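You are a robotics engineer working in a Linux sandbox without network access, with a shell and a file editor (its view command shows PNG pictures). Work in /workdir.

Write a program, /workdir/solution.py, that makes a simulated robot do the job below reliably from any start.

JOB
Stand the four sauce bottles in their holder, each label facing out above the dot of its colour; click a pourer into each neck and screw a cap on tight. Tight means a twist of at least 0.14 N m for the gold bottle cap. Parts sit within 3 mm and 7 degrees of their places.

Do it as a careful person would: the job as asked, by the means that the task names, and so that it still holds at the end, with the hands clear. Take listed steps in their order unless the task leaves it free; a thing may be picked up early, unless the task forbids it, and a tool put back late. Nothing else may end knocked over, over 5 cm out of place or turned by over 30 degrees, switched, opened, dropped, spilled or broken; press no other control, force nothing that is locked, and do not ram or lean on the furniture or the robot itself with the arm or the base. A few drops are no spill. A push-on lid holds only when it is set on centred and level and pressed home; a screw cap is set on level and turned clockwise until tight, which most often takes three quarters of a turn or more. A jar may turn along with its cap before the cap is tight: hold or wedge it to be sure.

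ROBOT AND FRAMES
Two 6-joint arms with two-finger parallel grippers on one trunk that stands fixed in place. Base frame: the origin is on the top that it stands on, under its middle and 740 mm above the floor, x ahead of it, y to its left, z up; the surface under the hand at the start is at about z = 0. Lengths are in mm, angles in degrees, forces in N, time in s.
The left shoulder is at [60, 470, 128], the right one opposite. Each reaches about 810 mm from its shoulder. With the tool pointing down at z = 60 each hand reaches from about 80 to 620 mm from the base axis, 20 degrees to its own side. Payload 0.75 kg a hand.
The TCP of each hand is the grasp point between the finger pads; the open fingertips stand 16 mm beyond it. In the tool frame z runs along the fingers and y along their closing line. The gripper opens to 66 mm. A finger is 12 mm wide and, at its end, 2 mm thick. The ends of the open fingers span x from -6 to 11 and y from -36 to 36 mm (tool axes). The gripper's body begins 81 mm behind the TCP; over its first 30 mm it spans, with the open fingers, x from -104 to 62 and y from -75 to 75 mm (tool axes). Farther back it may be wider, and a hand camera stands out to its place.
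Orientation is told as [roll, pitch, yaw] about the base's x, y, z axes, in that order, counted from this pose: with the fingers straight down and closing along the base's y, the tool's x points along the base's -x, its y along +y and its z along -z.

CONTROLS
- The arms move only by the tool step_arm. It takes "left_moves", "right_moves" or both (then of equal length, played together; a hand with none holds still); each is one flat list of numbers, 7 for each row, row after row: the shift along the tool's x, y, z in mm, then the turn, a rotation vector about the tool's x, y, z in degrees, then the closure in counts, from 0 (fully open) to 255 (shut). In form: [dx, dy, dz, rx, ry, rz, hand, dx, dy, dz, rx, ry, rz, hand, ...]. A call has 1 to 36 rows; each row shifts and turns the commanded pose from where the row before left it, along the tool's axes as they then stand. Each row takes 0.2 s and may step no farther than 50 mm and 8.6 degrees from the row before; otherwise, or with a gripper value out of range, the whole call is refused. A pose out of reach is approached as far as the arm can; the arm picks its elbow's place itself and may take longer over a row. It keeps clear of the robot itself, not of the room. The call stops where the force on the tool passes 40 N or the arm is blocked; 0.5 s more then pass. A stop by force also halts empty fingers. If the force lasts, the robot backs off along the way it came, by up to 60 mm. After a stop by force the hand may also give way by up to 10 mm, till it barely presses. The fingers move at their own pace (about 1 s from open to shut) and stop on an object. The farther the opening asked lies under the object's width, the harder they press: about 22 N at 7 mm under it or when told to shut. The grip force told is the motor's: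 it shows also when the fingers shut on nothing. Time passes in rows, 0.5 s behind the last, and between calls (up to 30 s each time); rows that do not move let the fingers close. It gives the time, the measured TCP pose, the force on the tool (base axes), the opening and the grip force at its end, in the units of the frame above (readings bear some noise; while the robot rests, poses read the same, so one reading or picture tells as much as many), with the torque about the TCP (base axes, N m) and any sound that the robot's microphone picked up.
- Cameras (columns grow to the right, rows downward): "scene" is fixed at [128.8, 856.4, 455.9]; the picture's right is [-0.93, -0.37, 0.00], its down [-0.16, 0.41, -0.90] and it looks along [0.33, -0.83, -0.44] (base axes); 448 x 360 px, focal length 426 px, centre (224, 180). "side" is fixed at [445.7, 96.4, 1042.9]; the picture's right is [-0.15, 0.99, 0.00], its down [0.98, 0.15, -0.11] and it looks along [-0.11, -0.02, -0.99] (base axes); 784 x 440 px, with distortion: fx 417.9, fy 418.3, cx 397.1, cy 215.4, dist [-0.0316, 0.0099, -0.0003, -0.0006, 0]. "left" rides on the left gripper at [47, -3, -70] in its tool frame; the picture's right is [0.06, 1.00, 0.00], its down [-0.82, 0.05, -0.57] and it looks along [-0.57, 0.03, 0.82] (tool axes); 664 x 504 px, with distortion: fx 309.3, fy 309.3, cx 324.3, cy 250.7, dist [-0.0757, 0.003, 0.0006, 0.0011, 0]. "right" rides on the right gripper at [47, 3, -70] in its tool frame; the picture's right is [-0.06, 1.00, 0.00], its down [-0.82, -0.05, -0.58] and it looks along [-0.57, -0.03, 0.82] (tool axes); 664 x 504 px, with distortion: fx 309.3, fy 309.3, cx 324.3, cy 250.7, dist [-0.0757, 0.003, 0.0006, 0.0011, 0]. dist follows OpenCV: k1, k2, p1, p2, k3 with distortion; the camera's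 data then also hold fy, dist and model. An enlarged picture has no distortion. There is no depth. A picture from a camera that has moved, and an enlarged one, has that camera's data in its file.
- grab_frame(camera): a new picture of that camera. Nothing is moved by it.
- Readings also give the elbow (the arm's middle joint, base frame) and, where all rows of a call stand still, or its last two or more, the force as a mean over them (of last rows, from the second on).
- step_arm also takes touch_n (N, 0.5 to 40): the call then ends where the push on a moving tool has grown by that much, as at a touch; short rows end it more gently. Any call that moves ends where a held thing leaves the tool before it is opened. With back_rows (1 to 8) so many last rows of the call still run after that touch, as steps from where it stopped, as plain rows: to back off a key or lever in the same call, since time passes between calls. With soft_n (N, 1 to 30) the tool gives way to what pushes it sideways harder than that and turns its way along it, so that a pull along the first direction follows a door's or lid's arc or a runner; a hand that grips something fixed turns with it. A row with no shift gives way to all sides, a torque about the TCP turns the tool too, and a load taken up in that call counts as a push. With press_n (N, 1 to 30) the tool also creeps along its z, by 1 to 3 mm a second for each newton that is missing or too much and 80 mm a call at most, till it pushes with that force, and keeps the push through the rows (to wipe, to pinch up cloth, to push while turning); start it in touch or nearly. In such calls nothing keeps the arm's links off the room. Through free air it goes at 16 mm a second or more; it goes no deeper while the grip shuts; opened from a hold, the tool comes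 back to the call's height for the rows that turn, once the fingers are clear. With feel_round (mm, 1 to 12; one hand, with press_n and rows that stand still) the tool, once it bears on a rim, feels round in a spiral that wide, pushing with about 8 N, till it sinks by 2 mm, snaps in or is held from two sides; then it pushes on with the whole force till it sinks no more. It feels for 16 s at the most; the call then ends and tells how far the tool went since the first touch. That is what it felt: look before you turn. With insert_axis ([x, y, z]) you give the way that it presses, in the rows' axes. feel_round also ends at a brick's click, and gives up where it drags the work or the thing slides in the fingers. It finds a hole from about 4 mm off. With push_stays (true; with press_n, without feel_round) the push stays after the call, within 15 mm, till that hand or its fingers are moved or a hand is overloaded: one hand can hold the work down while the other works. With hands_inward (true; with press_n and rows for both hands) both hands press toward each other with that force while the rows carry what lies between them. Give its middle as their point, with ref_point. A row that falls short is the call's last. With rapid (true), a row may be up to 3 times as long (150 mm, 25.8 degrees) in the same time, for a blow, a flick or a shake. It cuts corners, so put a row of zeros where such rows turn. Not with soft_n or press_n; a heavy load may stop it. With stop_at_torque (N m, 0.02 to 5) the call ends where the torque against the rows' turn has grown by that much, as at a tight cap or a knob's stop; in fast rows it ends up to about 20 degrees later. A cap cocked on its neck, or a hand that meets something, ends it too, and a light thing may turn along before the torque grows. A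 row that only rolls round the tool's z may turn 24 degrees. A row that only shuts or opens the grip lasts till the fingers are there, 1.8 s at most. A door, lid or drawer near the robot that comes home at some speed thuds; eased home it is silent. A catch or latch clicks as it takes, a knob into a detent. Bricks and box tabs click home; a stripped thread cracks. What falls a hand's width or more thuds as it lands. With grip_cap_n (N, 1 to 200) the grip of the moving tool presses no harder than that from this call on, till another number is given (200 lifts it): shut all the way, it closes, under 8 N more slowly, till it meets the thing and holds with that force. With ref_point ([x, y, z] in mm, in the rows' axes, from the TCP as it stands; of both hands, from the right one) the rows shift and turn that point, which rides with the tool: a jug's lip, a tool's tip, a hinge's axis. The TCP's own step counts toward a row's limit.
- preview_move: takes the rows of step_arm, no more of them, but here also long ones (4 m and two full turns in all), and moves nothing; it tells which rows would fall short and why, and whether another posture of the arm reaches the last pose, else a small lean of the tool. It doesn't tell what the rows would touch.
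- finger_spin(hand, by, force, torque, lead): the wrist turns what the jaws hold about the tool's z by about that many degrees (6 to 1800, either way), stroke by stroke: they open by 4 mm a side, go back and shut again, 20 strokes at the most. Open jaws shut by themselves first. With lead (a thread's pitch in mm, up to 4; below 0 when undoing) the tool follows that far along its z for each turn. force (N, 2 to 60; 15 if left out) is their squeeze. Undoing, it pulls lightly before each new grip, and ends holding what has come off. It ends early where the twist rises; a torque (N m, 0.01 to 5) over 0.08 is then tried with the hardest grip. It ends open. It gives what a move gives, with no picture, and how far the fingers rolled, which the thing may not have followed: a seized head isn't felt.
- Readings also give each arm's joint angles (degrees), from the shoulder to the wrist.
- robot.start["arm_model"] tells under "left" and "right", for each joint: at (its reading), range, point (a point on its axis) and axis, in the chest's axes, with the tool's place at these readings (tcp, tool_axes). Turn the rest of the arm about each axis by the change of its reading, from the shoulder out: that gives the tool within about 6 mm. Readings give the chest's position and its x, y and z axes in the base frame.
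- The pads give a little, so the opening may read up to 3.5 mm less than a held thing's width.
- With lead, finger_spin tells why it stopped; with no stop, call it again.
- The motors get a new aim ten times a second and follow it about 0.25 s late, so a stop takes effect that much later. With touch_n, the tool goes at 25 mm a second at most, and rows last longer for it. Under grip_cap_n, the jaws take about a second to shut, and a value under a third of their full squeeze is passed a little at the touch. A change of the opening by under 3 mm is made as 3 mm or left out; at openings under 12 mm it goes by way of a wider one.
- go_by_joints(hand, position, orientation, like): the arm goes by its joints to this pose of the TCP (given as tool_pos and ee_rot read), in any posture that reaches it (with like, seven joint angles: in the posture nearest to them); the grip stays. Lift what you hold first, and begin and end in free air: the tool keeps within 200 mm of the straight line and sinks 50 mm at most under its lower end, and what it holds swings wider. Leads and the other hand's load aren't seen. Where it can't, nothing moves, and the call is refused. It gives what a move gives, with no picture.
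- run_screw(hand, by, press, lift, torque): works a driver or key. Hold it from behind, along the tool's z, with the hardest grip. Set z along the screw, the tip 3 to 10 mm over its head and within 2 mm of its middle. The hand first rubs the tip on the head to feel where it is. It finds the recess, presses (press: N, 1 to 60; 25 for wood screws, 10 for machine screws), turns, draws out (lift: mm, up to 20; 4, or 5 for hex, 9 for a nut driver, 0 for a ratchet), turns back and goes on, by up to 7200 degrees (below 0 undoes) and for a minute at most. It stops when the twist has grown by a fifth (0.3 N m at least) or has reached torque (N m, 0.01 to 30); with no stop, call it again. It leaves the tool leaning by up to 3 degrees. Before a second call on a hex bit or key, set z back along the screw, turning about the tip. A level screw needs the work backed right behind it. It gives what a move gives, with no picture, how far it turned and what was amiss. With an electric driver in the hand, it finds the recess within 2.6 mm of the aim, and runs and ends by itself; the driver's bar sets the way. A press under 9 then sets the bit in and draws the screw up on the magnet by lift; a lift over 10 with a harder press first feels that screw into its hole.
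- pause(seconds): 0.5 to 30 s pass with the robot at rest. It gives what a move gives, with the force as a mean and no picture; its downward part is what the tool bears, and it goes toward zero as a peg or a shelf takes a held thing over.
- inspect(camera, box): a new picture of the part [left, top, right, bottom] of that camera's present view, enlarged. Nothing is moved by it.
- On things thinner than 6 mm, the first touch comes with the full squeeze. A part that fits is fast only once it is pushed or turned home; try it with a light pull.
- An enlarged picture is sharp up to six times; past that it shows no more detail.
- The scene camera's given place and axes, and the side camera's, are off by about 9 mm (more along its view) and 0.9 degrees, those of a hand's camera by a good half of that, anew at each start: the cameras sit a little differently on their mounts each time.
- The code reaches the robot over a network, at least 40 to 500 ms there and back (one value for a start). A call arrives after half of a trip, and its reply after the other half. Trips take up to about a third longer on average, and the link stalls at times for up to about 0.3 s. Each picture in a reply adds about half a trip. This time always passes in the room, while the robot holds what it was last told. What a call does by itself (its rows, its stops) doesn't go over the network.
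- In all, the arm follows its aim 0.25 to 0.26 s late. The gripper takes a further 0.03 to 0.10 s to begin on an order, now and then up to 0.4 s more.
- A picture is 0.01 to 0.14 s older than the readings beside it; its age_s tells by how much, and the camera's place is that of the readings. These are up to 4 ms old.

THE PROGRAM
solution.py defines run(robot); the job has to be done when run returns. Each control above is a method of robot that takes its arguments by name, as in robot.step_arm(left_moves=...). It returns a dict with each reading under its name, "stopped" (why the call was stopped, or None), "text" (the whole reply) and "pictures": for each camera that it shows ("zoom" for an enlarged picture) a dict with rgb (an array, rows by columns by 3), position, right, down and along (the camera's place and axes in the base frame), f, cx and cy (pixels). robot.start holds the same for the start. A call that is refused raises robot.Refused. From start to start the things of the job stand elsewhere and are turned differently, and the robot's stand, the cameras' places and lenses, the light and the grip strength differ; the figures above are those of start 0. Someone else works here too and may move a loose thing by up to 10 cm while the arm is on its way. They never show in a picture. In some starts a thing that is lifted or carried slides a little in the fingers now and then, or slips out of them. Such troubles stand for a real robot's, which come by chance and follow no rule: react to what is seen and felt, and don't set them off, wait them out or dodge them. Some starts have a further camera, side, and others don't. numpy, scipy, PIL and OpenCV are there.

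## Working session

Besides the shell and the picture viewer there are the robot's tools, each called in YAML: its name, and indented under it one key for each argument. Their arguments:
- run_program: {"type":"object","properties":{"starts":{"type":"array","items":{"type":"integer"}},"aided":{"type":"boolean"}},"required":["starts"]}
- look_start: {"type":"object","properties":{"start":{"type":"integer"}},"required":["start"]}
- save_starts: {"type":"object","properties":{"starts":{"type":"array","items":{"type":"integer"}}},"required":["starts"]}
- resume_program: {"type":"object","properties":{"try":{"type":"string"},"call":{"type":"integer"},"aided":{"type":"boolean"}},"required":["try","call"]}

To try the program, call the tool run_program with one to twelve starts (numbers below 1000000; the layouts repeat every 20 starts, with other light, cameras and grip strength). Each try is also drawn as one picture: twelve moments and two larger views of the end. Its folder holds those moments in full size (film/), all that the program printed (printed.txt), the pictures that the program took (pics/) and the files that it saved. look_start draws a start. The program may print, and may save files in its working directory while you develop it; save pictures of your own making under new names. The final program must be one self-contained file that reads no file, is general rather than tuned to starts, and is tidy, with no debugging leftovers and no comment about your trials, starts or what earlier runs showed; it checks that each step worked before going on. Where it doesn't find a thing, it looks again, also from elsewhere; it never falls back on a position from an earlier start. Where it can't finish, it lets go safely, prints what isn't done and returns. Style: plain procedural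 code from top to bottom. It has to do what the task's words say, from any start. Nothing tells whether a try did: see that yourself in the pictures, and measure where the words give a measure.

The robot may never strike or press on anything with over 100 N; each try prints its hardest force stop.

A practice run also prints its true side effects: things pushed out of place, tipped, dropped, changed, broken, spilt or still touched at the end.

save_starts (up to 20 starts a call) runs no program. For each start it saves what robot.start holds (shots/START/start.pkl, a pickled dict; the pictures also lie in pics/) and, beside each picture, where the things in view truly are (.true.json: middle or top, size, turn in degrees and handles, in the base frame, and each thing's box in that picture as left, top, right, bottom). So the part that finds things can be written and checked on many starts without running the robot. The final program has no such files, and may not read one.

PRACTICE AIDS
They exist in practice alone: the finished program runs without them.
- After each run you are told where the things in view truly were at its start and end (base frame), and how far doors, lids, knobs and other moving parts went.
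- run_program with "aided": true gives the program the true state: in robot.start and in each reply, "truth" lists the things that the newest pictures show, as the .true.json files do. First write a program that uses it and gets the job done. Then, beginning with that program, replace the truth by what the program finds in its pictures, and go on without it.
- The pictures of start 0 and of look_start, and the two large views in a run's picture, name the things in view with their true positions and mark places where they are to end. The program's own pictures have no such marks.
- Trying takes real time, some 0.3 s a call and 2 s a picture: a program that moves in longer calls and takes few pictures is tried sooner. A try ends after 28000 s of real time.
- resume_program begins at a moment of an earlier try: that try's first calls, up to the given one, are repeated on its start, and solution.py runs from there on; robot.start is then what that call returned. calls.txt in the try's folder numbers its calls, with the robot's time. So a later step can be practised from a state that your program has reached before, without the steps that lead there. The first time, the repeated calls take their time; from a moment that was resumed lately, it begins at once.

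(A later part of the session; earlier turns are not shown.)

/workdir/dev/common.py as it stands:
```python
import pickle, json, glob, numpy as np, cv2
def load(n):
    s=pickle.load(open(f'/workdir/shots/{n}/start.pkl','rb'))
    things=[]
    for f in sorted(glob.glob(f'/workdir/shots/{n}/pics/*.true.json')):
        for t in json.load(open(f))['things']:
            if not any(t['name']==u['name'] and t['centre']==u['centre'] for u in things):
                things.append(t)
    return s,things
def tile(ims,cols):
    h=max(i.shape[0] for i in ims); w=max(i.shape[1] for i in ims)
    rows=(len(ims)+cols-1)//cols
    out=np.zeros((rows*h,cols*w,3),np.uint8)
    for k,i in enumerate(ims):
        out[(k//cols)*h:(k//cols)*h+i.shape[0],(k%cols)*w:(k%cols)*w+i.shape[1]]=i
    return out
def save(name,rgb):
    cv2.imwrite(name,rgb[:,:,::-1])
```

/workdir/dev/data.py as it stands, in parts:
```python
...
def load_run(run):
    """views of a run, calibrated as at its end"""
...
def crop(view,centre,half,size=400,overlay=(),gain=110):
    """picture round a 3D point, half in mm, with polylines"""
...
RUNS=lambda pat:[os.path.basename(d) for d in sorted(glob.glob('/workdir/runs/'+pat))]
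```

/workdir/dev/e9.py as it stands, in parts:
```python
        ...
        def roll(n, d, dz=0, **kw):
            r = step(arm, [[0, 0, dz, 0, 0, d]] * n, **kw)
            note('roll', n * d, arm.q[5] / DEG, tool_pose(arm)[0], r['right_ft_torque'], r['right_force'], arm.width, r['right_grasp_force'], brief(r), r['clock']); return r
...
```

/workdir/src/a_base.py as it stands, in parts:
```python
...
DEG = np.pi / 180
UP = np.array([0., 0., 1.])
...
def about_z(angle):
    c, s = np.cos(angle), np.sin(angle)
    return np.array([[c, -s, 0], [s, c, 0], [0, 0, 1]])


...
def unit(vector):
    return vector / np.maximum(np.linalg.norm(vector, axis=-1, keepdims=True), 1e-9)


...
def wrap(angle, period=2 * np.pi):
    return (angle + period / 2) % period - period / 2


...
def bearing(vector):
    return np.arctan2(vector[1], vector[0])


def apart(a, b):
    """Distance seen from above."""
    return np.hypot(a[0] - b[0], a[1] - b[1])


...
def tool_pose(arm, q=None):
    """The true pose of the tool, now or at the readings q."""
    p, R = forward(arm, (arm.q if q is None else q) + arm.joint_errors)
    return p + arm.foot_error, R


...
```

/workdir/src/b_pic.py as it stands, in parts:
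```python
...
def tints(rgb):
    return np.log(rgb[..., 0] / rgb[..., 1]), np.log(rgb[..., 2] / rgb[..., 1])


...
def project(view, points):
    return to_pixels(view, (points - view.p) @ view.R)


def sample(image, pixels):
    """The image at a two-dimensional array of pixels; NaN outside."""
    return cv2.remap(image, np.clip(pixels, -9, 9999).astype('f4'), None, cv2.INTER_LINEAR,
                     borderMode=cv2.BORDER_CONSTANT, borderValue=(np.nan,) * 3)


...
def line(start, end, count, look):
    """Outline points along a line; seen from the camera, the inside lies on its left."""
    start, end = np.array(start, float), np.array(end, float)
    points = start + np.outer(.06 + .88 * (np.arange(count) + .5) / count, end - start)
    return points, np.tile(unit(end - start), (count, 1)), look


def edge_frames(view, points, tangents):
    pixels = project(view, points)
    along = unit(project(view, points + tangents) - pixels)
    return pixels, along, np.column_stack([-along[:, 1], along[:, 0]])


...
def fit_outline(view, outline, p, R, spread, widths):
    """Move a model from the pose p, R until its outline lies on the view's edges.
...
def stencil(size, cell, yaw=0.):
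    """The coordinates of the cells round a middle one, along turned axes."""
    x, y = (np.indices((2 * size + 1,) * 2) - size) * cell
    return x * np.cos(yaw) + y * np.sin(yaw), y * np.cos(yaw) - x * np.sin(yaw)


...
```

View /workdir/view/a.png

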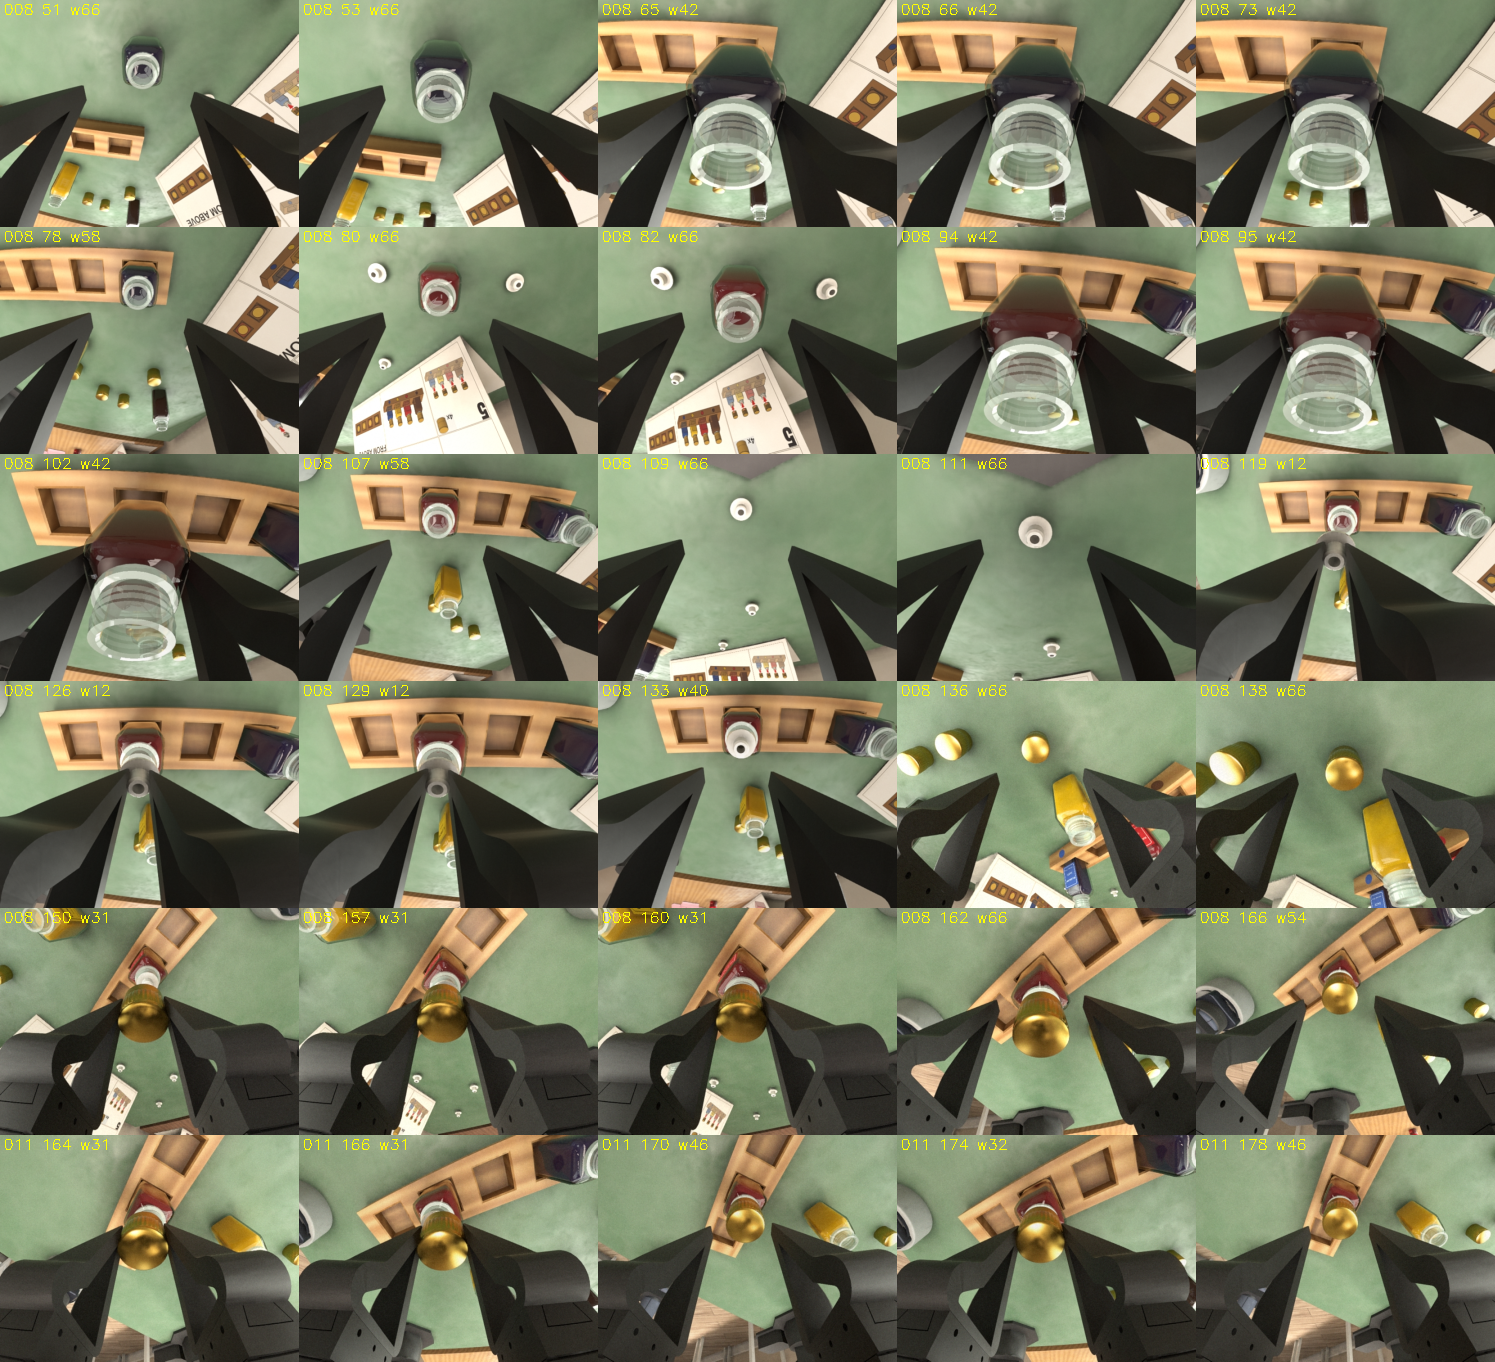

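```bash
cd /workdir; for k in 7 8 9; do echo "== e$k"; cat dev/e$k.py; done; for r in 009 010 011 012; do echo "== $r"; cut -c1-260 runs/${r}_start13/say.txt | tail -22; done
```

```text
== e7
def run(robot):
    job = begin(robot); left, right = job.arms; arm = right
    try:
        b = named(job, 'raspberry')[0]
        lower(arm, b.p + UP * 135, job.yaw)
        q = arm.q.copy(); q[5] = -165 * DEG; follow(arm, [q]); yaw = bearing((tool_pose(arm)[1] @ arm.grip.R)[:, 0])
        measure_load(job, arm)
        lower(arm, b.p + UP * 122, yaw); lower(arm, b.p + UP * 110, yaw)
        r = step(arm, np.zeros((10, 6)), press_n=8, feel_round=3); note('felt', brief(r), tool_pose(arm)[0], r['right_force'], r['clock']); measure_load(job, arm)
        def roll(n, d, **kw):
            r = step(arm, [[0, 0, 0, 0, 0, d]] * n, **kw)
            note('roll', arm.q[5] / DEG, tool_pose(arm)[0], r['right_ft_torque'], r['right_force'], brief(r), r['clock'], r['wall']); return r
        def back():
            set_opening(arm, 44); n = int(np.ceil((arm.q[5] / DEG + 160) / 24))
            roll(n, -(arm.q[5] / DEG + 160) / n); set_opening(arm, 0); note(arm.width)
        for k in range(2):
            roll(20, 16, press_n=3, stop_at_torque=.2); measure_load(job, arm); back()
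        for k in range(3):
            for j in range(8):
                r = roll(8, 5, stop_at_torque=.15)
                if r['stopped']: break
            measure_load(job, arm)
            if r['stopped']: break
            back()
        for j in range(14):
            r = roll(1, 1 + j // 3)
        measure_load(job, arm)
        release(job, arm, 54); rise(job, arm)
        SPY[0].inspect(camera='scene', box=[230, 110, 330, 200])
    except Exception:
        note(traceback.format_exc()); print(traceback.format_exc())
    dump(job)
== e8
FRICTION = np.array([.12, .9, .35, .2, .17, .2]) * DEG
def run(robot):
    job = begin(robot); left, right = job.arms; arm = right
    rng = np.random.default_rng(1)
    try:
        b = named(job, 'raspberry')[0]
        lower(arm, b.p + UP * 135, job.yaw)
        q = arm.q.copy(); q[5] = -165 * DEG; follow(arm, [q]); yaw = bearing((tool_pose(arm)[1] @ arm.grip.R)[:, 0])
        lower(arm, b.p + UP * 122, yaw); lower(arm, b.p + UP * 110, yaw)
        r = step(arm, np.zeros((5, 6)), press_n=8, feel_round=3); note('felt', brief(r), tool_pose(arm)[0], r['right_force'], r['clock']); measure_load(job, arm)
        cap = arm.load
        def roll(n, d, dz=0, **kw):
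            r = step(arm, [[0, 0, dz, 0, 0, d]] * n, **kw)
            note('roll', arm.q[5] / DEG, tool_pose(arm)[0], r['right_ft_torque'], r['right_force'], brief(r), r['clock'], r['wall']); return r
        def back():
            p, R = tool_pose(arm); cap.p = p + R @ arm.grip.p
            arm.opening = 46; step(arm, [[0, 0, -6, 0, 0, 0], [0] * 6, [0] * 6, [0, 0, -16, 0, 0, 0], [0, 0, -16, 0, 0, 0]]); note('up', tool_pose(arm)[0])
            n = int(np.ceil((arm.q[5] / DEG + 162) / 24)); roll(n, -(arm.q[5] / DEG + 162) / n)
            find_command(arm); refind(job, arm, cap); note('cap', cap.p)
            arm.grip = make_grip('cap'); arm.grip.p[2] += 4; arm.sag[1] = -1.1 * DEG
            lower(arm, cap.p, bearing((tool_pose(arm)[1] @ arm.grip.R)[:, 0]))
            set_opening(arm, 0); note(arm.width, tool_pose(arm)[0])
        roll(14, 23, press_n=3, stop_at_torque=.2); measure_load(job, arm); back()
        roll(14, 23, .2, stop_at_torque=.2); measure_load(job, arm); back()
        for k in range(2):
            r = roll(36, 9, .075, stop_at_torque=.15); measure_load(job, arm)
            if r['stopped']: break
            back()
        for j in range(12):
            r = roll(1, 1 + j // 3)
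        measure_load(job, arm)
        roll(1, -3)
        checkpoint(job, 'tight')
        R = tool_pose(arm)[1]
        for k in range(2):
            r = step(arm, [[*(R.T @ [4, -3, 0]), 0, 0, 0]] * 9); note('drag', tool_pose(arm)[0], r['right_force'], brief(r))
        release(job, arm, 54); rise(job, arm); park(job, arm)
        arm = left; LOG = []
        for P in ((300, 200), (480, 150)):
            travel(job, arm, straight(arm, np.r_[P, 240.], np.r_[P, 190.], downward(np.pi), .5))
            base = arm.q.copy()
            for k in range(30):
                goal = base + np.r_[rng.uniform(-.25, .25), 0, 0, rng.uniform(-.6, .6, 2), 0] * DEG
                J = np.array([1, 0, 0, 1, 1, 0], bool); mode = k % 3; q0 = arm.q.copy()
                if mode == 0: cs = [np.where(J, goal + FRICTION * np.sign(goal - arm.q), arm.command)]
                if mode == 1: cs = [np.where(J, goal + FRICTION * s, arm.command) for s in (-6, -6, -2, 1)]
                if mode == 2: cs = [np.where(J, goal + FRICTION * s, arm.command) for s in (-5, 4, -3, 2, -1, 0)]
                ps = [forward(arm, c) for c in [arm.command] + cs]; arm.command = cs[-1]
                step(arm, [[*R.T @ (p2 - p), *turn_vector(R.T @ R2) / DEG] for (p, R), (p2, R2) in zip(ps, ps[1:])])
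                LOG.append(np.r_[mode, (goal - q0)[J] / DEG, (arm.q - goal)[J] / DEG, (arm.q - q0)[1:3] / DEG])
        pickle.dump(np.array(LOG), open('trim.pkl', 'wb'))
    except Exception:
        note(traceback.format_exc()); print(traceback.format_exc())
    dump(job)
== e9

FRICTION = np.array([.12, .9, .35, .2, .17, .2]) * DEG
def run(robot):
    job = begin(robot); left, right = job.arms; arm = right
    try:
        cap = arm.load
        def roll(n, d, dz=0, **kw):
            r = step(arm, [[0, 0, dz, 0, 0, d]] * n, **kw)
            note('roll', n * d, arm.q[5] / DEG, tool_pose(arm)[0], r['right_ft_torque'], r['right_force'], arm.width, r['right_grasp_force'], brief(r), r['clock']); return r
        def back():
            p, R = tool_pose(arm); cap.p = p + R @ arm.grip.p
            arm.opening = 46; step(arm, [[0, 0, -6, 0, 0, 0], [0] * 6, [0] * 6, [0, 0, -16, 0, 0, 0], [0, 0, -16, 0, 0, 0]]); note('up', tool_pose(arm)[0])
            n = int(np.ceil((arm.q[5] / DEG + 162) / 24)); roll(n, -(arm.q[5] / DEG + 162) / n)
            find_command(arm); refind(job, arm, cap); note('cap', cap.p)
            arm.grip = make_grip('cap'); arm.grip.p[2] += 4; arm.sag[1] = -1.1 * DEG
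            lower(arm, cap.p, bearing((tool_pose(arm)[1] @ arm.grip.R)[:, 0]))
            set_opening(arm, 0); note(arm.width, tool_pose(arm)[0])
        def truth():
            snap(job, arm)
            for t in SPY[0].truth:
                if apart(np.array(t['centre']), tool_pose(arm)[0] - job.shift) < 20 or 'holder' in t['name']:
                    note('   ', {k: v for k, v in t.items() if k not in ('box', 'size')})
        truth()
        high = 0
        for k in range(60):
            if arm.q[5] > 150 * DEG:
                truth(); back()
            r = roll(2, 7.5 if not high else 2, .06 if not high else 0)
            tz = abs(r['right_ft_torque'][2])
            if tz > .17: high += 1
            if high and high % 3 == 1: truth()
            if high > 22 or 'heard' in r: break
        truth()
        roll(1, -5); truth()
        release(job, arm, 50); rise(job, arm); truth()
    except Exception:
        note(traceback.format_exc()); print(traceback.format_exc())
    dump(job)
== 009
165 in hand [ 0.03 -1.17 24.5 ] was [-0.02 -1.01 25.38] tilt 0 yaw 124.00 50.77 width 30.90
166 roll -117.88 [241.79  -2.9  141.7 ] [0.25 -0.30 0.04] [-2.40 -10.90 3.30]  348.70
167 in hand [-0.89  0.02 24.7 ] was [ 0.03 -1.17 24.5 ] tilt 1 yaw 76.00 3.56 width 30.90
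168 roll -69.85 [242.31  -4.8  141.68] [-0.05 0.01 0.09] [-1.50 -10.10 6.00]  351.10
169 roll -22.02 [242.82  -5.42 141.56] [0.11 -0.24 0.10] [-0.40 -9.60 4.00]  352.80
170 in hand [-0.59  0.87 25.57] was [-0.89  0.02 24.7 ] tilt 2 yaw -19.00 -92.52 width 30.90
171 roll 26.35 [239.79  -3.32 140.76] [-0.27 0.01 0.06] [0.10 -0.40 9.80]  355.30
172 roll 74.38 [239.58  -3.03 133.9 ] [-0.59 0.26 0.06] [5.80 9.50 12.60]  357.10
173 in hand [ 0.46  0.35 24.9 ] was [-0.59  0.87 25.57] tilt 1 yaw -115.00 171.39 width 30.90
174 roll 122.40 [239.87  -2.82 133.42] [-0.43 0.29 0.05] [5.00 9.40 15.20]  359.50
175 roll 170.60 [240.78  -3.23 133.03] [0.00 0.04 0.03] [-0.60 -2.70 2.90]  361.20
176 in hand [ 0.34 -0.81 25.03] was [ 0.46  0.35 24.9 ] tilt 0 yaw 148.00 75.09 width 30.90
178 back -164.95 [237.46  -3.04 128.75] [0.02 -0.09 -0.01] 367.40
179 31.50
180 roll 158.18 [241.18  -4.65 125.23] [0.42 -0.39 0.04] [-3.40 -13.40 -0.10]  375.50
181 in hand [ 1.99 -1.19 20.25] was [ 0.34 -0.81 25.03] tilt 0 yaw -173.00 87.44 width 31.40
183 back -174.55 [235.74  -3.55 121.96] [-0.24 0.20 0.00] 381.40
184 31.70
185 roll 148.13 [240.15  -4.74 118.25] [-0.51 0.14 0.04] [5.00 4.70 15.00]  389.40
186 in hand [ 3.35 -0.7  15.27] was [ 1.99 -1.19 20.25] tilt 0 yaw -133.00 97.77 width 31.40
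187 released [239.07  -1.4  103.  ] 
190 real 380.90 cpu 1.16
== 010
206 roll 120.03 [237.52  -4.   106.62] [-0.19 0.01 0.02] [-1.10 -1.70 1.20]  468.20 1.76
207 roll 159.71 [237.02  -4.11 105.4 ] [-0.32 0.16 0.03] [1.50 4.90 3.90]  470.70 1.54
208 in hand [ 12.82 -42.88   2.97] was [ 33.1  -22.03   5.02] tilt 0 yaw 58.00 86.08 width 0.00
210 roll -159.14 [239.02  -3.09 109.77] [-0.08 0.01 -0.06] [1.60 2.70 3.50]  477.20 3.22
211 0.00
212 roll -159.29 [238.83  -3.8  108.55] [0.24 0.01 -0.01] [-0.40 -2.80 0.10]  480.40 0.63
213 roll -158.13 [238.62  -3.79 108.46] [0.34 -0.01 -0.02] [-3.20 -8.40 -1.80]  481.60 0.72
214 roll -157.20 [238.52  -3.79 108.45] [0.36 -0.08 0.00] [-3.30 -8.70 -1.00]  482.90 0.88
215 roll -155.31 [238.42  -3.69 108.46] [0.15 0.02 0.04] [0.40 -0.90 1.30]  484.20 0.80
216 roll -153.29 [238.22  -3.79 108.35] [0.15 0.00 0.01] [-0.50 -0.70 1.20]  485.40 1.05
217 roll -151.16 [238.12  -3.79 108.26] [0.25 -0.08 0.01] [-1.30 -8.70 -0.60]  486.50 0.95
218 roll -147.96 [238.02  -3.69 108.25] [0.23 -0.04 0.02] [-1.60 -6.10 -1.90]  487.80 0.81
219 roll -145.12 [237.92  -3.69 108.15] [0.25 -0.02 0.02] [-1.40 -7.70 -0.80]  489.00 0.79
220 roll -141.91 [237.82  -3.59 108.15] [0.22 -0.03 0.00] [-3.70 -7.20 -0.40]  490.20 0.67
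221 roll -138.31 [237.82  -3.59 108.05] [0.06 0.04 0.00] [0.50 1.10 2.80]  491.40 0.74
222 roll -134.31 [237.72  -3.59 107.85] [0.16 -0.04 0.01] [-1.20 -5.00 0.70]  492.50 0.65
223 roll -130.23 [238.02  -3.59 107.85] [0.25 -0.01 0.03] [-0.50 -0.90 0.60]  493.70 0.69
224 roll -125.57 [238.02  -3.69 107.64] [0.02 -0.04 0.05] [-0.40 -0.90 0.80]  494.80 0.70
225 roll -120.45 [237.72  -3.59 107.44] [0.31 -0.07 0.04] [-1.90 -5.80 -1.00]  496.00 0.70
226 in hand [-41.77 -18.89   5.86] was [ 12.82 -42.88   2.97] tilt 0 yaw 6.00 6.30 width 0.00
227 released [194.07  10.6  102.  ] 
230 real 168.75 cpu 1.01
== 011
194 cap [242.07  -8.4  101.  ]
195 lowered [-2.35 -1.34 -4.38] [1.60 6.40 4.40] 
196 31.60 [239.05 -10.58 127.21]
197 roll -161.05 [239.05 -10.48 127.21] [-0.42 0.15 0.07] [3.50 10.00 9.50]  436.50 1.30
198 roll -159.91 [238.95 -10.47 127.22] [0.44 -0.03 0.05] [-3.60 -12.20 -0.20]  437.80 1.42
199 roll -159.22 [238.94 -10.38 127.22] [-0.39 0.12 0.07] [4.20 9.60 8.40]  439.10 1.16
200 roll -156.97 [238.95 -10.38 127.21] [0.28 -0.08 0.02] [-3.20 -8.60 0.40]  440.20 1.27
201 roll -155.14 [238.84 -10.28 127.22] [0.17 0.01 0.12] [-1.00 -2.90 0.70]  441.40 1.15
202 roll -153.14 [238.74 -10.18 127.21] [0.13 0.02 0.07] [-1.30 -2.70 -0.30]  442.60 1.24
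203 roll -149.98 [238.54 -10.07 127.22] [0.03 0.06 0.07] [-0.80 -1.30 0.40]  443.80 1.25
204 roll -147.08 [238.44  -9.97 127.12] [-0.02 0.05 0.09] [-0.20 0.50 1.60]  445.00 1.16
205 roll -144.11 [238.34  -9.88 127.01] [0.01 0.09 0.03] [0.30 0.20 1.30]  446.10 1.48
206 roll -140.13 [238.24  -9.68 127.01] [-0.04 0.09 0.05] [0.20 1.30 1.00]  447.30 1.40
207 roll -136.33 [238.03  -9.48 127.01] [0.15 0.03 0.07] [-4.20 -11.30 -0.10]  448.50 1.15
208 roll -132.05 [238.03  -9.09 126.99] [0.09 0.01 0.10] [-4.90 -11.00 -0.20]  449.60 1.30
209 in hand [ 3.86 -0.79 25.93] was [ 1.  0. 32.] tilt 1 yaw -109.00 17.61 width 31.60
210 roll -134.25 [238.43  -9.08 126.9 ] [0.46 -0.04 -0.08] [-3.50 -5.60 0.00]  451.40 1.42
211 CHECKPOINT tight
212 drag [257.21 -24.09 128.44] [-3.20 16.20 8.50] 
213 drag [302.58 -53.27 127.89] [0.30 7.50 3.50] 
214 released [305.27 -51.17 101.89] 
278 real 245.94 cpu 1.59
== 012
244 roll 4 18.24 [235.23 -10.48 126.17] [-0.17 0.06 0.55] [0.10 2.90 8.80] 28.10 33.00  493.30
245 roll 4 22.02 [234.73 -10.68 126.28] [0.23 -0.01 0.54] [-7.90 -13.60 0.70] 27.50 33.10  494.70
246     {'name': 'oak bottle holder', 'centre': [273.0, 6.0, 16.0], 'yaw': 18.0, 'tilt': 0, 'foot_top_z': [0.0, 32.0]}
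246     {'name': 'raspberry sauce bottle', 'centre': [238.0, -4.0, 63.0], 'yaw': 15.0, 'tilt': 2, 'foot_top_z': [10.0, 116.0]}
246     {'name': 'white pourer', 'centre': [239.0, -3.0, 117.0], 'yaw': -78.0, 'tilt': 2, 'foot_top_z': [105.0, 129.0]}
246     {'name': 'gold bottle cap', 'centre': [239.0, -3.0, 117.0], 'yaw': 165.0, 'tilt': 2, 'foot_top_z': [100.0, 133.0]}
247 roll 4 26.53 [234.21  -9.37 126.68] [0.30 -0.14 0.47] [-9.50 -17.50 -0.30] 27.10 33.20  496.70
248     {'name': 'oak bottle holder', 'centre': [273.0, 7.0, 16.0], 'yaw': 17.0, 'tilt': 0, 'foot_top_z': [0.0, 32.0]}
248     {'name': 'raspberry sauce bottle', 'centre': [238.0, -3.0, 63.0], 'yaw': 15.0, 'tilt': 2, 'foot_top_z': [10.0, 116.0]}
248     {'name': 'white pourer', 'centre': [240.0, -2.0, 117.0], 'yaw': -78.0, 'tilt': 2, 'foot_top_z': [105.0, 129.0]}
248     {'name': 'gold bottle cap', 'centre': [240.0, -2.0, 117.0], 'yaw': 164.0, 'tilt': 2, 'foot_top_z': [100.0, 133.0]}
249 roll -5 24.28 [235.22  -9.67 126.59] [-0.23 0.11 -0.06] [-1.40 -1.10 7.10] 27.10 33.20  498.60
250     {'name': 'oak bottle holder', 'centre': [273.0, 7.0, 16.0], 'yaw': 17.0, 'tilt': 0, 'foot_top_z': [0.0, 32.0]}
250     {'name': 'raspberry sauce bottle', 'centre': [239.0, -3.0, 63.0], 'yaw': 17.0, 'tilt': 2, 'foot_top_z': [10.0, 116.0]}
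250     {'name': 'white pourer', 'centre': [240.0, -2.0, 117.0], 'yaw': -76.0, 'tilt': 2, 'foot_top_z': [105.0, 130.0]}
250     {'name': 'gold bottle cap', 'centre': [240.0, -2.0, 117.0], 'yaw': 167.0, 'tilt': 2, 'foot_top_z': [100.0, 134.0]}
251 released [232.52 -13.25 100.75] 
253     {'name': 'oak bottle holder', 'centre': [273.0, 7.0, 16.0], 'yaw': 17.0, 'tilt': 0, 'foot_top_z': [0.0, 32.0]}
253     {'name': 'raspberry sauce bottle', 'centre': [237.0, -4.0, 62.0], 'yaw': 16.0, 'tilt': 0, 'foot_top_z': [10.0, 114.0]}
253     {'name': 'white pourer', 'centre': [237.0, -4.0, 117.0], 'yaw': -77.0, 'tilt': 0, 'foot_top_z': [105.0, 128.0]}
253     {'name': 'gold bottle cap', 'centre': [237.0, -4.0, 116.0], 'yaw': 166.0, 'tilt': 0, 'foot_top_z': [100.0, 132.0]}
253 real 225.17 cpu 1.23
```

```bash
cd /workdir; cat > src/d_fit.py <<'E'


# ---------------------------------------------------------------- close looks

def contour(half, power, count):
    """Points round a circle (power 2) or a rounded square, with their outward directions."""
    angles = (np.arange(count) + .5) * 2 * np.pi / count
    rays = np.column_stack([np.cos(angles), np.sin(angles), 0 * angles])
    return rays * half / (abs(rays) ** power).sum(1, keepdims=True) ** (1 / power), unit(np.sign(rays) * abs(rays) ** (power - 1))


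def circle(radius, height, count, look):
    points, out = contour(radius, 2, count)
    return points + UP * height, np.cross(UP, out), look


def silhouette(half, power, low, high, eye, look):
    """The outline of an upright body."""
    points, out = contour(half, power, 48)
    facing = ((eye - points) * out).sum(1) > 0
    parts = [(points + np.outer(np.where(facing, low, high), UP), np.cross(UP, out), look)]
    for k in np.flatnonzero(facing != np.roll(facing, 1)):
        corner = max(points[k - 1], points[k], key=lambda p: (2 * facing[k] - 1) * (bearing(p - eye) - bearing(-eye)))
        ends = (high, low) if facing[k] else (low, high)
        parts.append(line(corner + UP * ends[0], corner + UP * ends[1], 8, look))
    return parts
E
cat > /tmp/p3.py <<'E'
exec(open('/workdir/dev/data.py').read())
import warnings; warnings.simplefilter('ignore')
# channel pictures of bottles
ims=[]
for run in RUNS('014_*')[:5]:
    job,V=load_run(run); v=[v for v in V if not v.zoom][-5]
    p,R=tool_pose(v.arm,v.q); t=min([t for t in v.truth if t.kind=='bottle'],key=lambda t:apart(t.p,p))
    w=Record(**vars(v)); del w.file
    row=[crop(v,t.p+UP*70,55,300)]
    for f in (np.log(v.rgb[...,2])*.5+1, np.log(v.rgb.min(2))*.5+1, 1+tints(v.rgb)[0]):
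        w.rgb=np.dstack([f]*3); row.append(crop(w,t.p+UP*70,55,300))
    ims.append(row)
save('view/a.png',tile([r[k] for k in range(4) for r in ims],5))
E
python3 /tmp/p3.py
```

```text
(no output)
```

View /workdir/view/a.png

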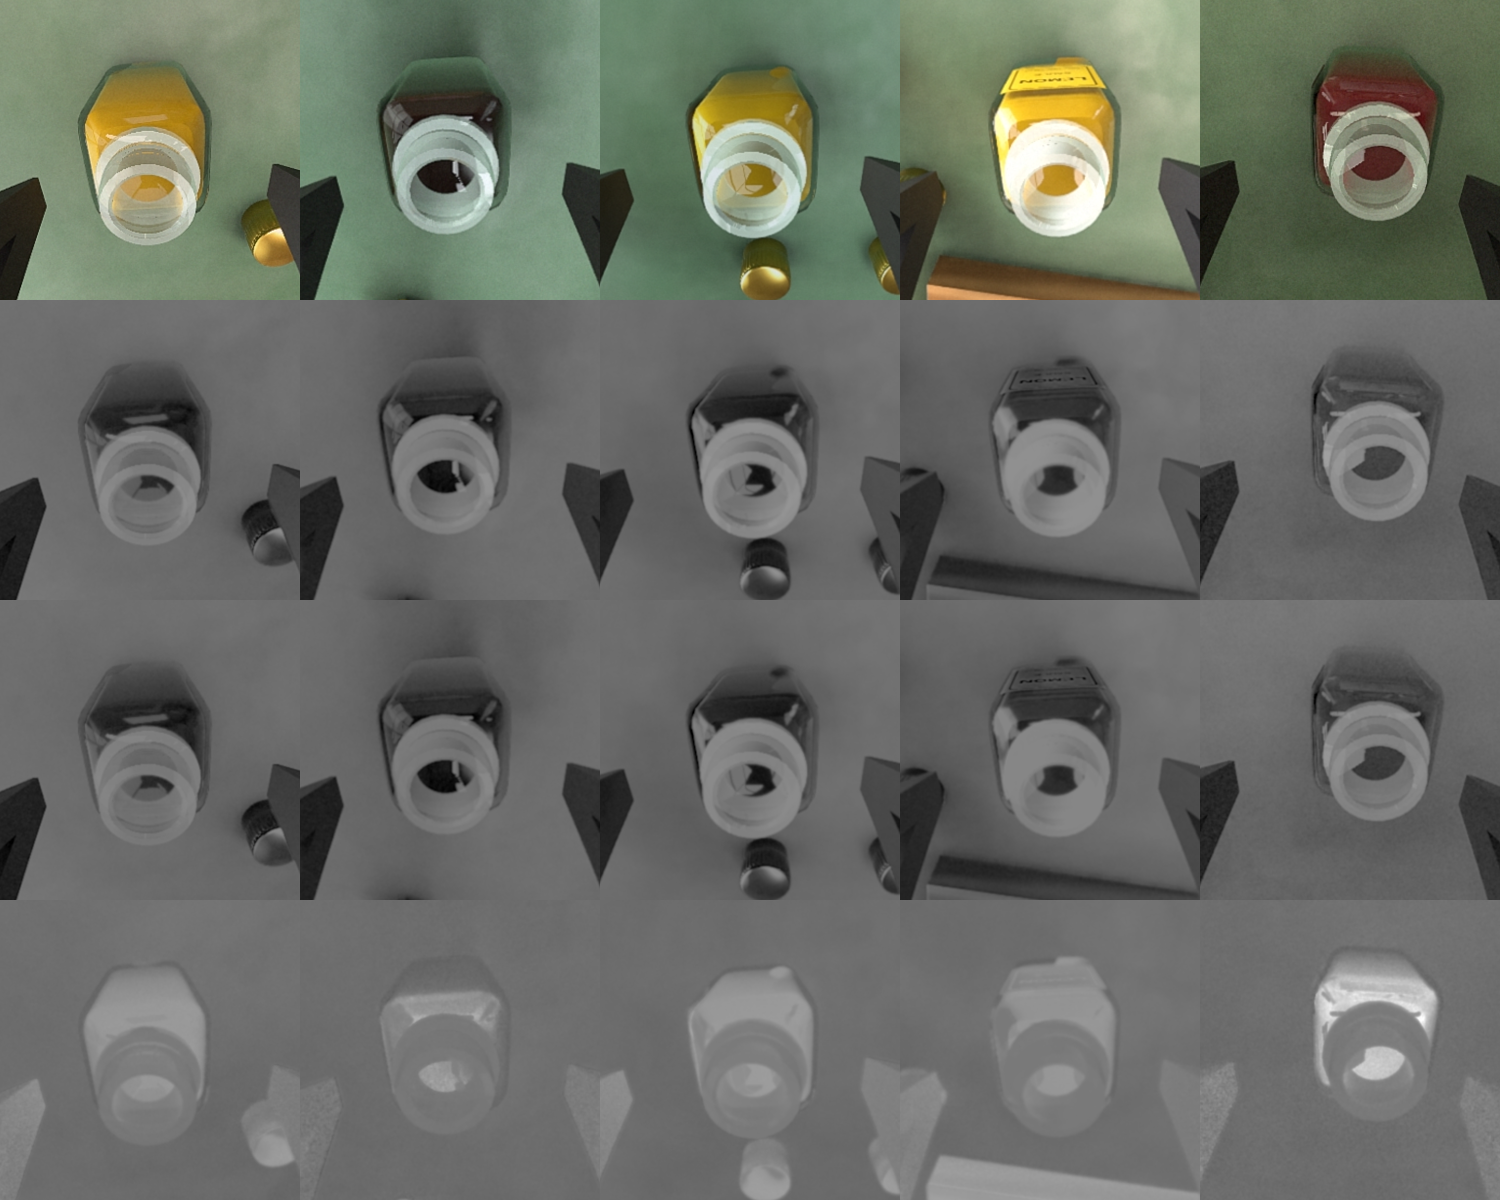

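```bash
cd /workdir; cat > src/d_fit.py <<'E'


# ---------------------------------------------------------------- close looks

def contour(half, power, count):
    """Points round a circle (power 2) or a rounded square, with their outward directions."""
    angles = (np.arange(count) + .5) * 2 * np.pi / count
    rays = np.column_stack([np.cos(angles), np.sin(angles), 0 * angles])
    points = rays * half / (abs(rays) ** power).sum(1, keepdims=True) ** (1 / power)
    return points, unit(np.sign(rays) * abs(rays) ** (power - 1))


def circle(radius, height, count, look, eye=None):
    """A level circle, or the half of it that faces an eye."""
    points, out = contour(radius, 2, count)
    keep = np.full(count, True) if eye is None else ((eye - points) * out).sum(1) > 0
    return points[keep] + UP * height, np.cross(UP, out[keep]), look


def silhouette(half, power, low, high, eye, look):
    """The outline of an upright body."""
    points, out = contour(half, power, 48)
    facing = ((eye - points) * out).sum(1) > 0
    parts = [(points + np.outer(np.where(facing, low, high), UP), np.cross(UP, out), look)]
    for k in np.flatnonzero(facing != np.roll(facing, 1)):
        corner, ends = (points[k - 1] + points[k]) / 2, (high, low) if facing[k] else (low, high)
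        parts.append(line(corner + UP * ends[0], corner + UP * ends[1], 8, look))
    return parts


def paler(inner, outer):
    return np.log(inner[..., 2] / outer[..., 2])


def deeper(inner, outer):
    return np.log(outer[..., 2] / inner[..., 2])


def golden(inner, outer):
    return (tints(outer)[1] - tints(inner)[1]) + (tints(inner)[0] - tints(outer)[0])


PALE, DEEP, GOLDEN = ((contrast, is_anything, is_anything) for contrast in (paler, deeper, golden))


def neck_outline(eye):
    return [circle(12.4, 104, 40, PALE), circle(9.4, 104, 30, DEEP), circle(15.3, 88, 40, PALE, eye)]


def bottle_outline(eye):
    return neck_outline(eye) + silhouette(21.5, 7.5, 2, 72, eye, DEEP)


def pourer_outline(eye):
    return [circle(13, 11, 36, PALE), circle(3.3, 23, 20, DEEP)]


def cap_outline(eye):
    return silhouette(16.1, 2, 0, 31.5, eye, GOLDEN)


OUTLINES = {'holder': holder_outline, 'bottle': bottle_outline, 'pourer': pourer_outline, 'cap': cap_outline}


def match(view, outline, places, R):
    """How well an outline lies on the view's edges at each of these places, from 0 to 1."""
    middle, scores = places.mean(0), []
    for points, tangents, (contrast, inside, outside) in outline(R.T @ (view.p - middle)):
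        if len(points):
            normal = edge_frames(view, middle + points @ R.T, tangents @ R.T)[2]
            pixels = project(view, places[:, None] + points @ R.T)
            inner, outer = sample(view.rgb, pixels - 1.5 * normal), sample(view.rgb, pixels + 1.5 * normal)
            scores.append(np.clip(contrast(inner, outer) / .25, -.5, 1) * inside(inner) * outside(outer))
    return np.nan_to_num(np.hstack(scores)).mean(1)


def shifts_within(reach, step):
    return np.array(list(product(*(np.arange(-(size // step), size // step + 1) * step for size in reach))))


def seek_outline(view, outline, p, R, reach, spread, yaws=(0.,)):
    """Seek an outline within reach of a pose along the pose's axes, and fit it there."""
    step = max(1., np.linalg.norm(view.p - p) / 220)
    places = p + shifts_within(reach, step) @ R.T
    scores = np.array([match(view, outline, places, R @ about_z(yaw)) for yaw in yaws])
    turned, placed = np.unravel_index(scores.argmax(), scores.shape)
    fit = fit_outline(view, outline, places[placed], R @ about_z(yaws[turned]), spread, (3, 2, 2))
    if fit:
        fit.score = match(view, outline, fit.p[None], fit.R)[0]
    return fit
E
cat > /tmp/p4.py <<'E'
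exec(open('/workdir/dev/data.py').read())
import warnings,time; warnings.simplefilter('ignore')
rows={'bottle':[], 'pourer':[], 'cap':[]}; rng=np.random.default_rng(0)
def over(v,fit,kind):
    pts=np.vstack([a for a,_,_ in OUTLINES[kind](fit.R.T@(v.p-fit.p))])
    return [(fit.p+pts@fit.R.T,(255,0,0)),(fit.pixels,(0,255,255))]
for run in RUNS('01[34]_*'):
    job,V=load_run(run); N=[v for v in V if not v.zoom][-6:]
    for kind,vs in zip(rows,(N[:2],N[2:4],N[4:])):
        s=''
        for v in vs:
            p,R=tool_pose(v.arm,v.q)
            t=min([t for t in v.truth if t.kind==kind],key=lambda t:apart(t.p,p))
            h={'bottle':70,'pourer':10,'cap':16}[kind]; t0=time.time()
            p0=t.p+np.r_[rng.uniform(-8,8,2),0]
            if kind=='bottle':
                f=seek_outline(v,neck_outline,p0,np.eye(3),(14,14,0),[3,3,0,0,0,0])
                f=seek_outline(v,bottle_outline,f.p,np.eye(3),(1,1,0),[3,3,2,0,0,.05],np.arange(-45,45,3)*DEG)
            else: f=seek_outline(v,OUTLINES[kind],p0,np.eye(3),(14,14,0),[3,3,2,0,0,0])
            s+=f' | {f.p-t.p} yaw {wrap(bearing(f.R[:,0])-t.yaw,np.pi/2)/DEG*(kind=="bottle"):5.1f} sh {f.share:.2f} sc {f.score:.2f}'
            rows[kind].append(crop(v,t.p+UP*h,{'bottle':55,'pourer':22,'cap':30}[kind],300,over(v,f,kind)))
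        print(run[4:].ljust(8),kind.ljust(6),s)
save('view/a.png',tile(rows['bottle'],5))
save('view/b.png',tile(rows['pourer'][:10]+rows['cap'][:10],5))
E
python3 /tmp/p4.py | sort -k2,2
```

```text
start0   bottle  | [-0.48  0.87  2.92] yaw   1.4 sh 0.43 sc 0.77 | [ 0.37  0.09 -1.55] yaw  -0.8 sh 0.41 sc 0.61
start1   bottle  | [-1.44  0.21 -0.36] yaw  -0.2 sh 0.34 sc 0.81 | [-1.3   0.11 -1.23] yaw  -3.5 sh 0.30 sc 0.65
start2   bottle  | [-4.36  8.83 -0.84] yaw   0.2 sh 0.50 sc 0.83 | [-5.39  8.52  1.42] yaw  -7.0 sh 0.46 sc 0.65
start5   bottle  | [-0.54 -0.1   1.83] yaw   0.5 sh 0.35 sc 0.71 | [-0.78 -0.7   0.21] yaw  -5.9 sh 0.37 sc 0.51
start7   bottle  | [-1.36  1.4   1.53] yaw  -0.7 sh 0.24 sc 0.52 | [-0.75  1.85 -0.6 ] yaw   8.5 sh 0.26 sc 0.41
start9   bottle  | [ 2.35 -0.72  1.7 ] yaw   0.2 sh 0.40 sc 0.70 | [ 2.16 -0.35  2.07] yaw   0.2 sh 0.42 sc 0.58
start0   cap     | [0.22 0.66 2.23] yaw  -0.0 sh 0.84 sc 0.96 | [ 0.66  0.45 -0.09] yaw  -0.0 sh 0.73 sc 0.95
start1   cap     | [-0.49  0.07 -3.19] yaw  -0.0 sh 0.64 sc 0.93 | [-0.34 -0.04 -1.72] yaw  -0.0 sh 0.53 sc 0.92
start2   cap     | [ 7.97  4.46 -2.63] yaw  -0.0 sh 0.16 sc 0.62 | [4.81 1.98 2.85] yaw   0.0 sh 0.53 sc 0.76
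start5   cap     | [ 0.06  0.51 -0.98] yaw  -0.0 sh 0.69 sc 0.95 | [-0.46  0.26  1.45] yaw  -0.0 sh 0.58 sc 0.81
start7   cap     | [-0.36  0.63 -0.68] yaw   0.0 sh 0.53 sc 0.91 | [-0.38  1.27  1.32] yaw   0.0 sh 0.53 sc 0.86
start9   cap     | [-2.49 -2.11  2.  ] yaw   0.0 sh 0.70 sc 0.82 | [-2.49 -1.87  1.5 ] yaw   0.0 sh 0.73 sc 0.89
start0   pourer  | [-3.1  -0.48  2.34] yaw  -0.0 sh 0.84 sc 1.00 | [-2.76 -0.5   1.51] yaw  -0.0 sh 0.89 sc 1.00
start1   pourer  | [ 0.75 -0.11  1.65] yaw  -0.0 sh 0.77 sc 1.00 | [ 0.77 -0.62  0.57] yaw  -0.0 sh 0.79 sc 1.00
start2   pourer  | [-3.27  5.51 -0.12] yaw  -0.0 sh 1.00 sc 1.00 | [-3.22  5.48 -0.36] yaw  -0.0 sh 1.00 sc 1.00
start5   pourer  | [-0.4  -0.82  1.07] yaw  -0.0 sh 0.86 sc 1.00 | [-0.42 -1.32  1.4 ] yaw  -0.0 sh 0.86 sc 1.00
start7   pourer  | [-0.92  1.67  0.08] yaw   0.0 sh 0.79 sc 1.00 | [-1.29  1.36 -0.3 ] yaw   0.0 sh 0.89 sc 1.00
start9   pourer  | [ 1.46 -0.65 -0.17] yaw  -0.0 sh 1.00 sc 1.00 | [ 1.63 -1.07 -0.32] yaw  -0.0 sh 1.00 sc 1.00
start12  bottle  | [ 1.77 -0.13  0.41] yaw   0.8 sh 0.48 sc 0.81 | [ 1.58 -0.21  0.57] yaw   4.1 sh 0.47 sc 0.62
start15  bottle  | [ 1.71 -1.57  0.16] yaw  16.2 sh 0.36 sc 0.64 | [ 1.68 -1.47  0.87] yaw  18.8 sh 0.34 sc 0.52
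start16  bottle  | [-1.29  1.6  -1.62] yaw   1.0 sh 0.43 sc 0.81 | [-1.31  1.21 -0.51] yaw   3.7 sh 0.39 sc 0.61
start17  bottle  | [-1.17  1.14  1.28] yaw   0.9 sh 0.32 sc 0.65 | [-1.95  0.84  0.03] yaw   3.7 sh 0.32 sc 0.49
start12  cap     | [-0.09 -0.06  1.04] yaw  -0.0 sh 0.70 sc 0.96 | [ 0.54  0.24 -0.08] yaw  -0.0 sh 0.70 sc 0.96
start15  cap     | [ 0.72 -1.32  3.33] yaw   0.0 sh 0.75 sc 0.95 | [ 0.95 -1.16  1.78] yaw   0.0 sh 0.75 sc 0.96
start16  cap     | [-1.76  0.08  1.11] yaw  -0.0 sh 0.52 sc 0.67 | [-0.37  0.64 -0.58] yaw  -0.0 sh 0.64 sc 0.85
start17  cap     | [-2.12  0.17  1.79] yaw  -0.0 sh 0.52 sc 0.78 | [-1.71  0.44  1.81] yaw  -0.0 sh 0.52 sc 0.68
start12  pourer  | [ 0.09 -0.11  1.59] yaw  -0.0 sh 0.66 sc 1.00 | [ 0.42 -0.56  1.  ] yaw  -0.0 sh 0.86 sc 1.00
start15  pourer  | [-3.02 -0.08  0.28] yaw  -0.0 sh 0.77 sc 1.00 | [-2.94 -0.21 -0.44] yaw   0.0 sh 0.84 sc 1.00
start16  pourer  | [ 1.61 -0.49  1.75] yaw  -0.0 sh 0.68 sc 1.00 | [ 1.91 -0.63  0.44] yaw  -0.0 sh 0.82 sc 1.00
start17  pourer  | [0.88 1.5  1.09] yaw   0.0 sh 0.88 sc 1.00 | [0.57 1.51 0.6 ] yaw   0.0 sh 0.95 sc 1.00
```

View /workdir/view/a.png

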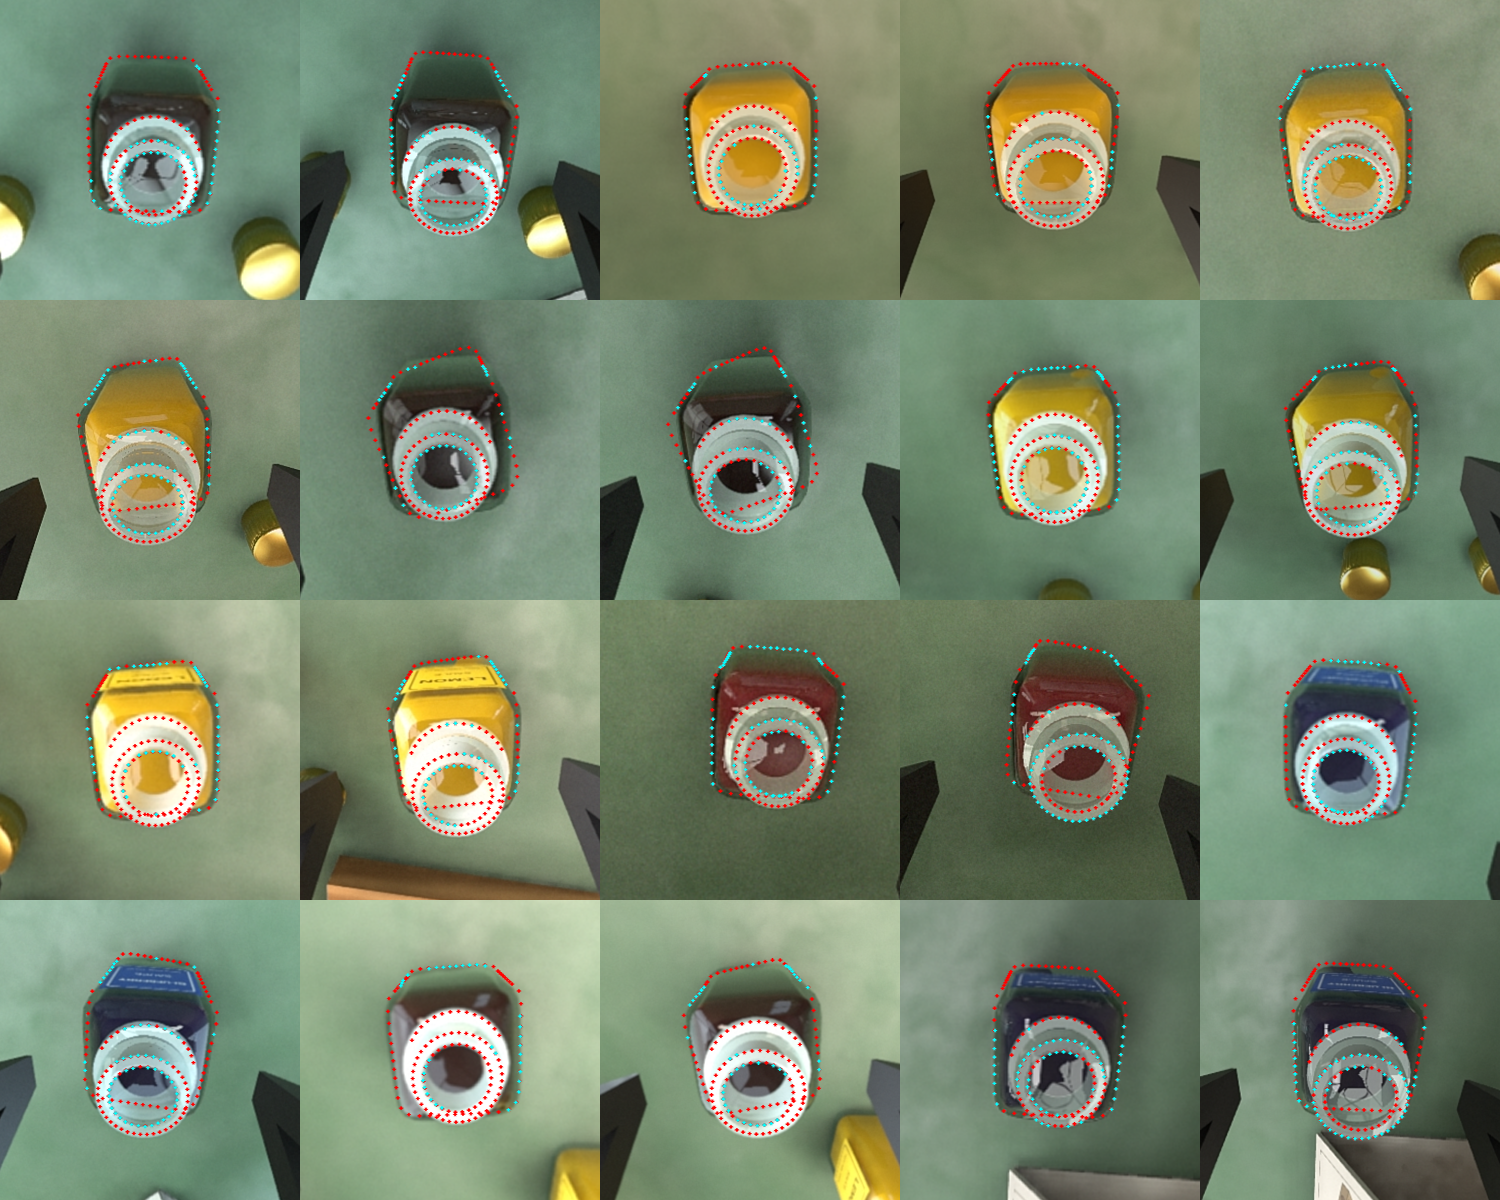

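```bash
cd /workdir; cat > /tmp/p5.py <<'E'
exec(open('/workdir/dev/data.py').read())
import warnings,time; warnings.simplefilter('ignore')
ims=[]
for run in RUNS('014_*')[:8]:
    job,V=load_run(run); v=[v for v in V if not v.zoom][-6]
    p,R=tool_pose(v.arm,v.q); t=min([t for t in v.truth if t.kind=='bottle'],key=lambda t:apart(t.p,p))
    f=seek_outline(v,neck_outline,t.p,np.eye(3),(14,14,0),[3,3,0,0,0,0])
    x,y=stencil(180,1/6,-t.yaw); grid=np.dstack([x,y,0*x])+f.p
    raw=cv2.imread(v.file)[:,:,::-1].astype('f4')
    im=np.nan_to_num(sample(raw,project(v,grid+UP*72))).astype('u1')
    for k in range(0,361,30): 
        im[k,::3]=255; im[::3,k]=255
    ims.append(im)
save('view/a.png',tile(ims,4))
E
python3 /tmp/p5.py
```

```text
(no output)
```

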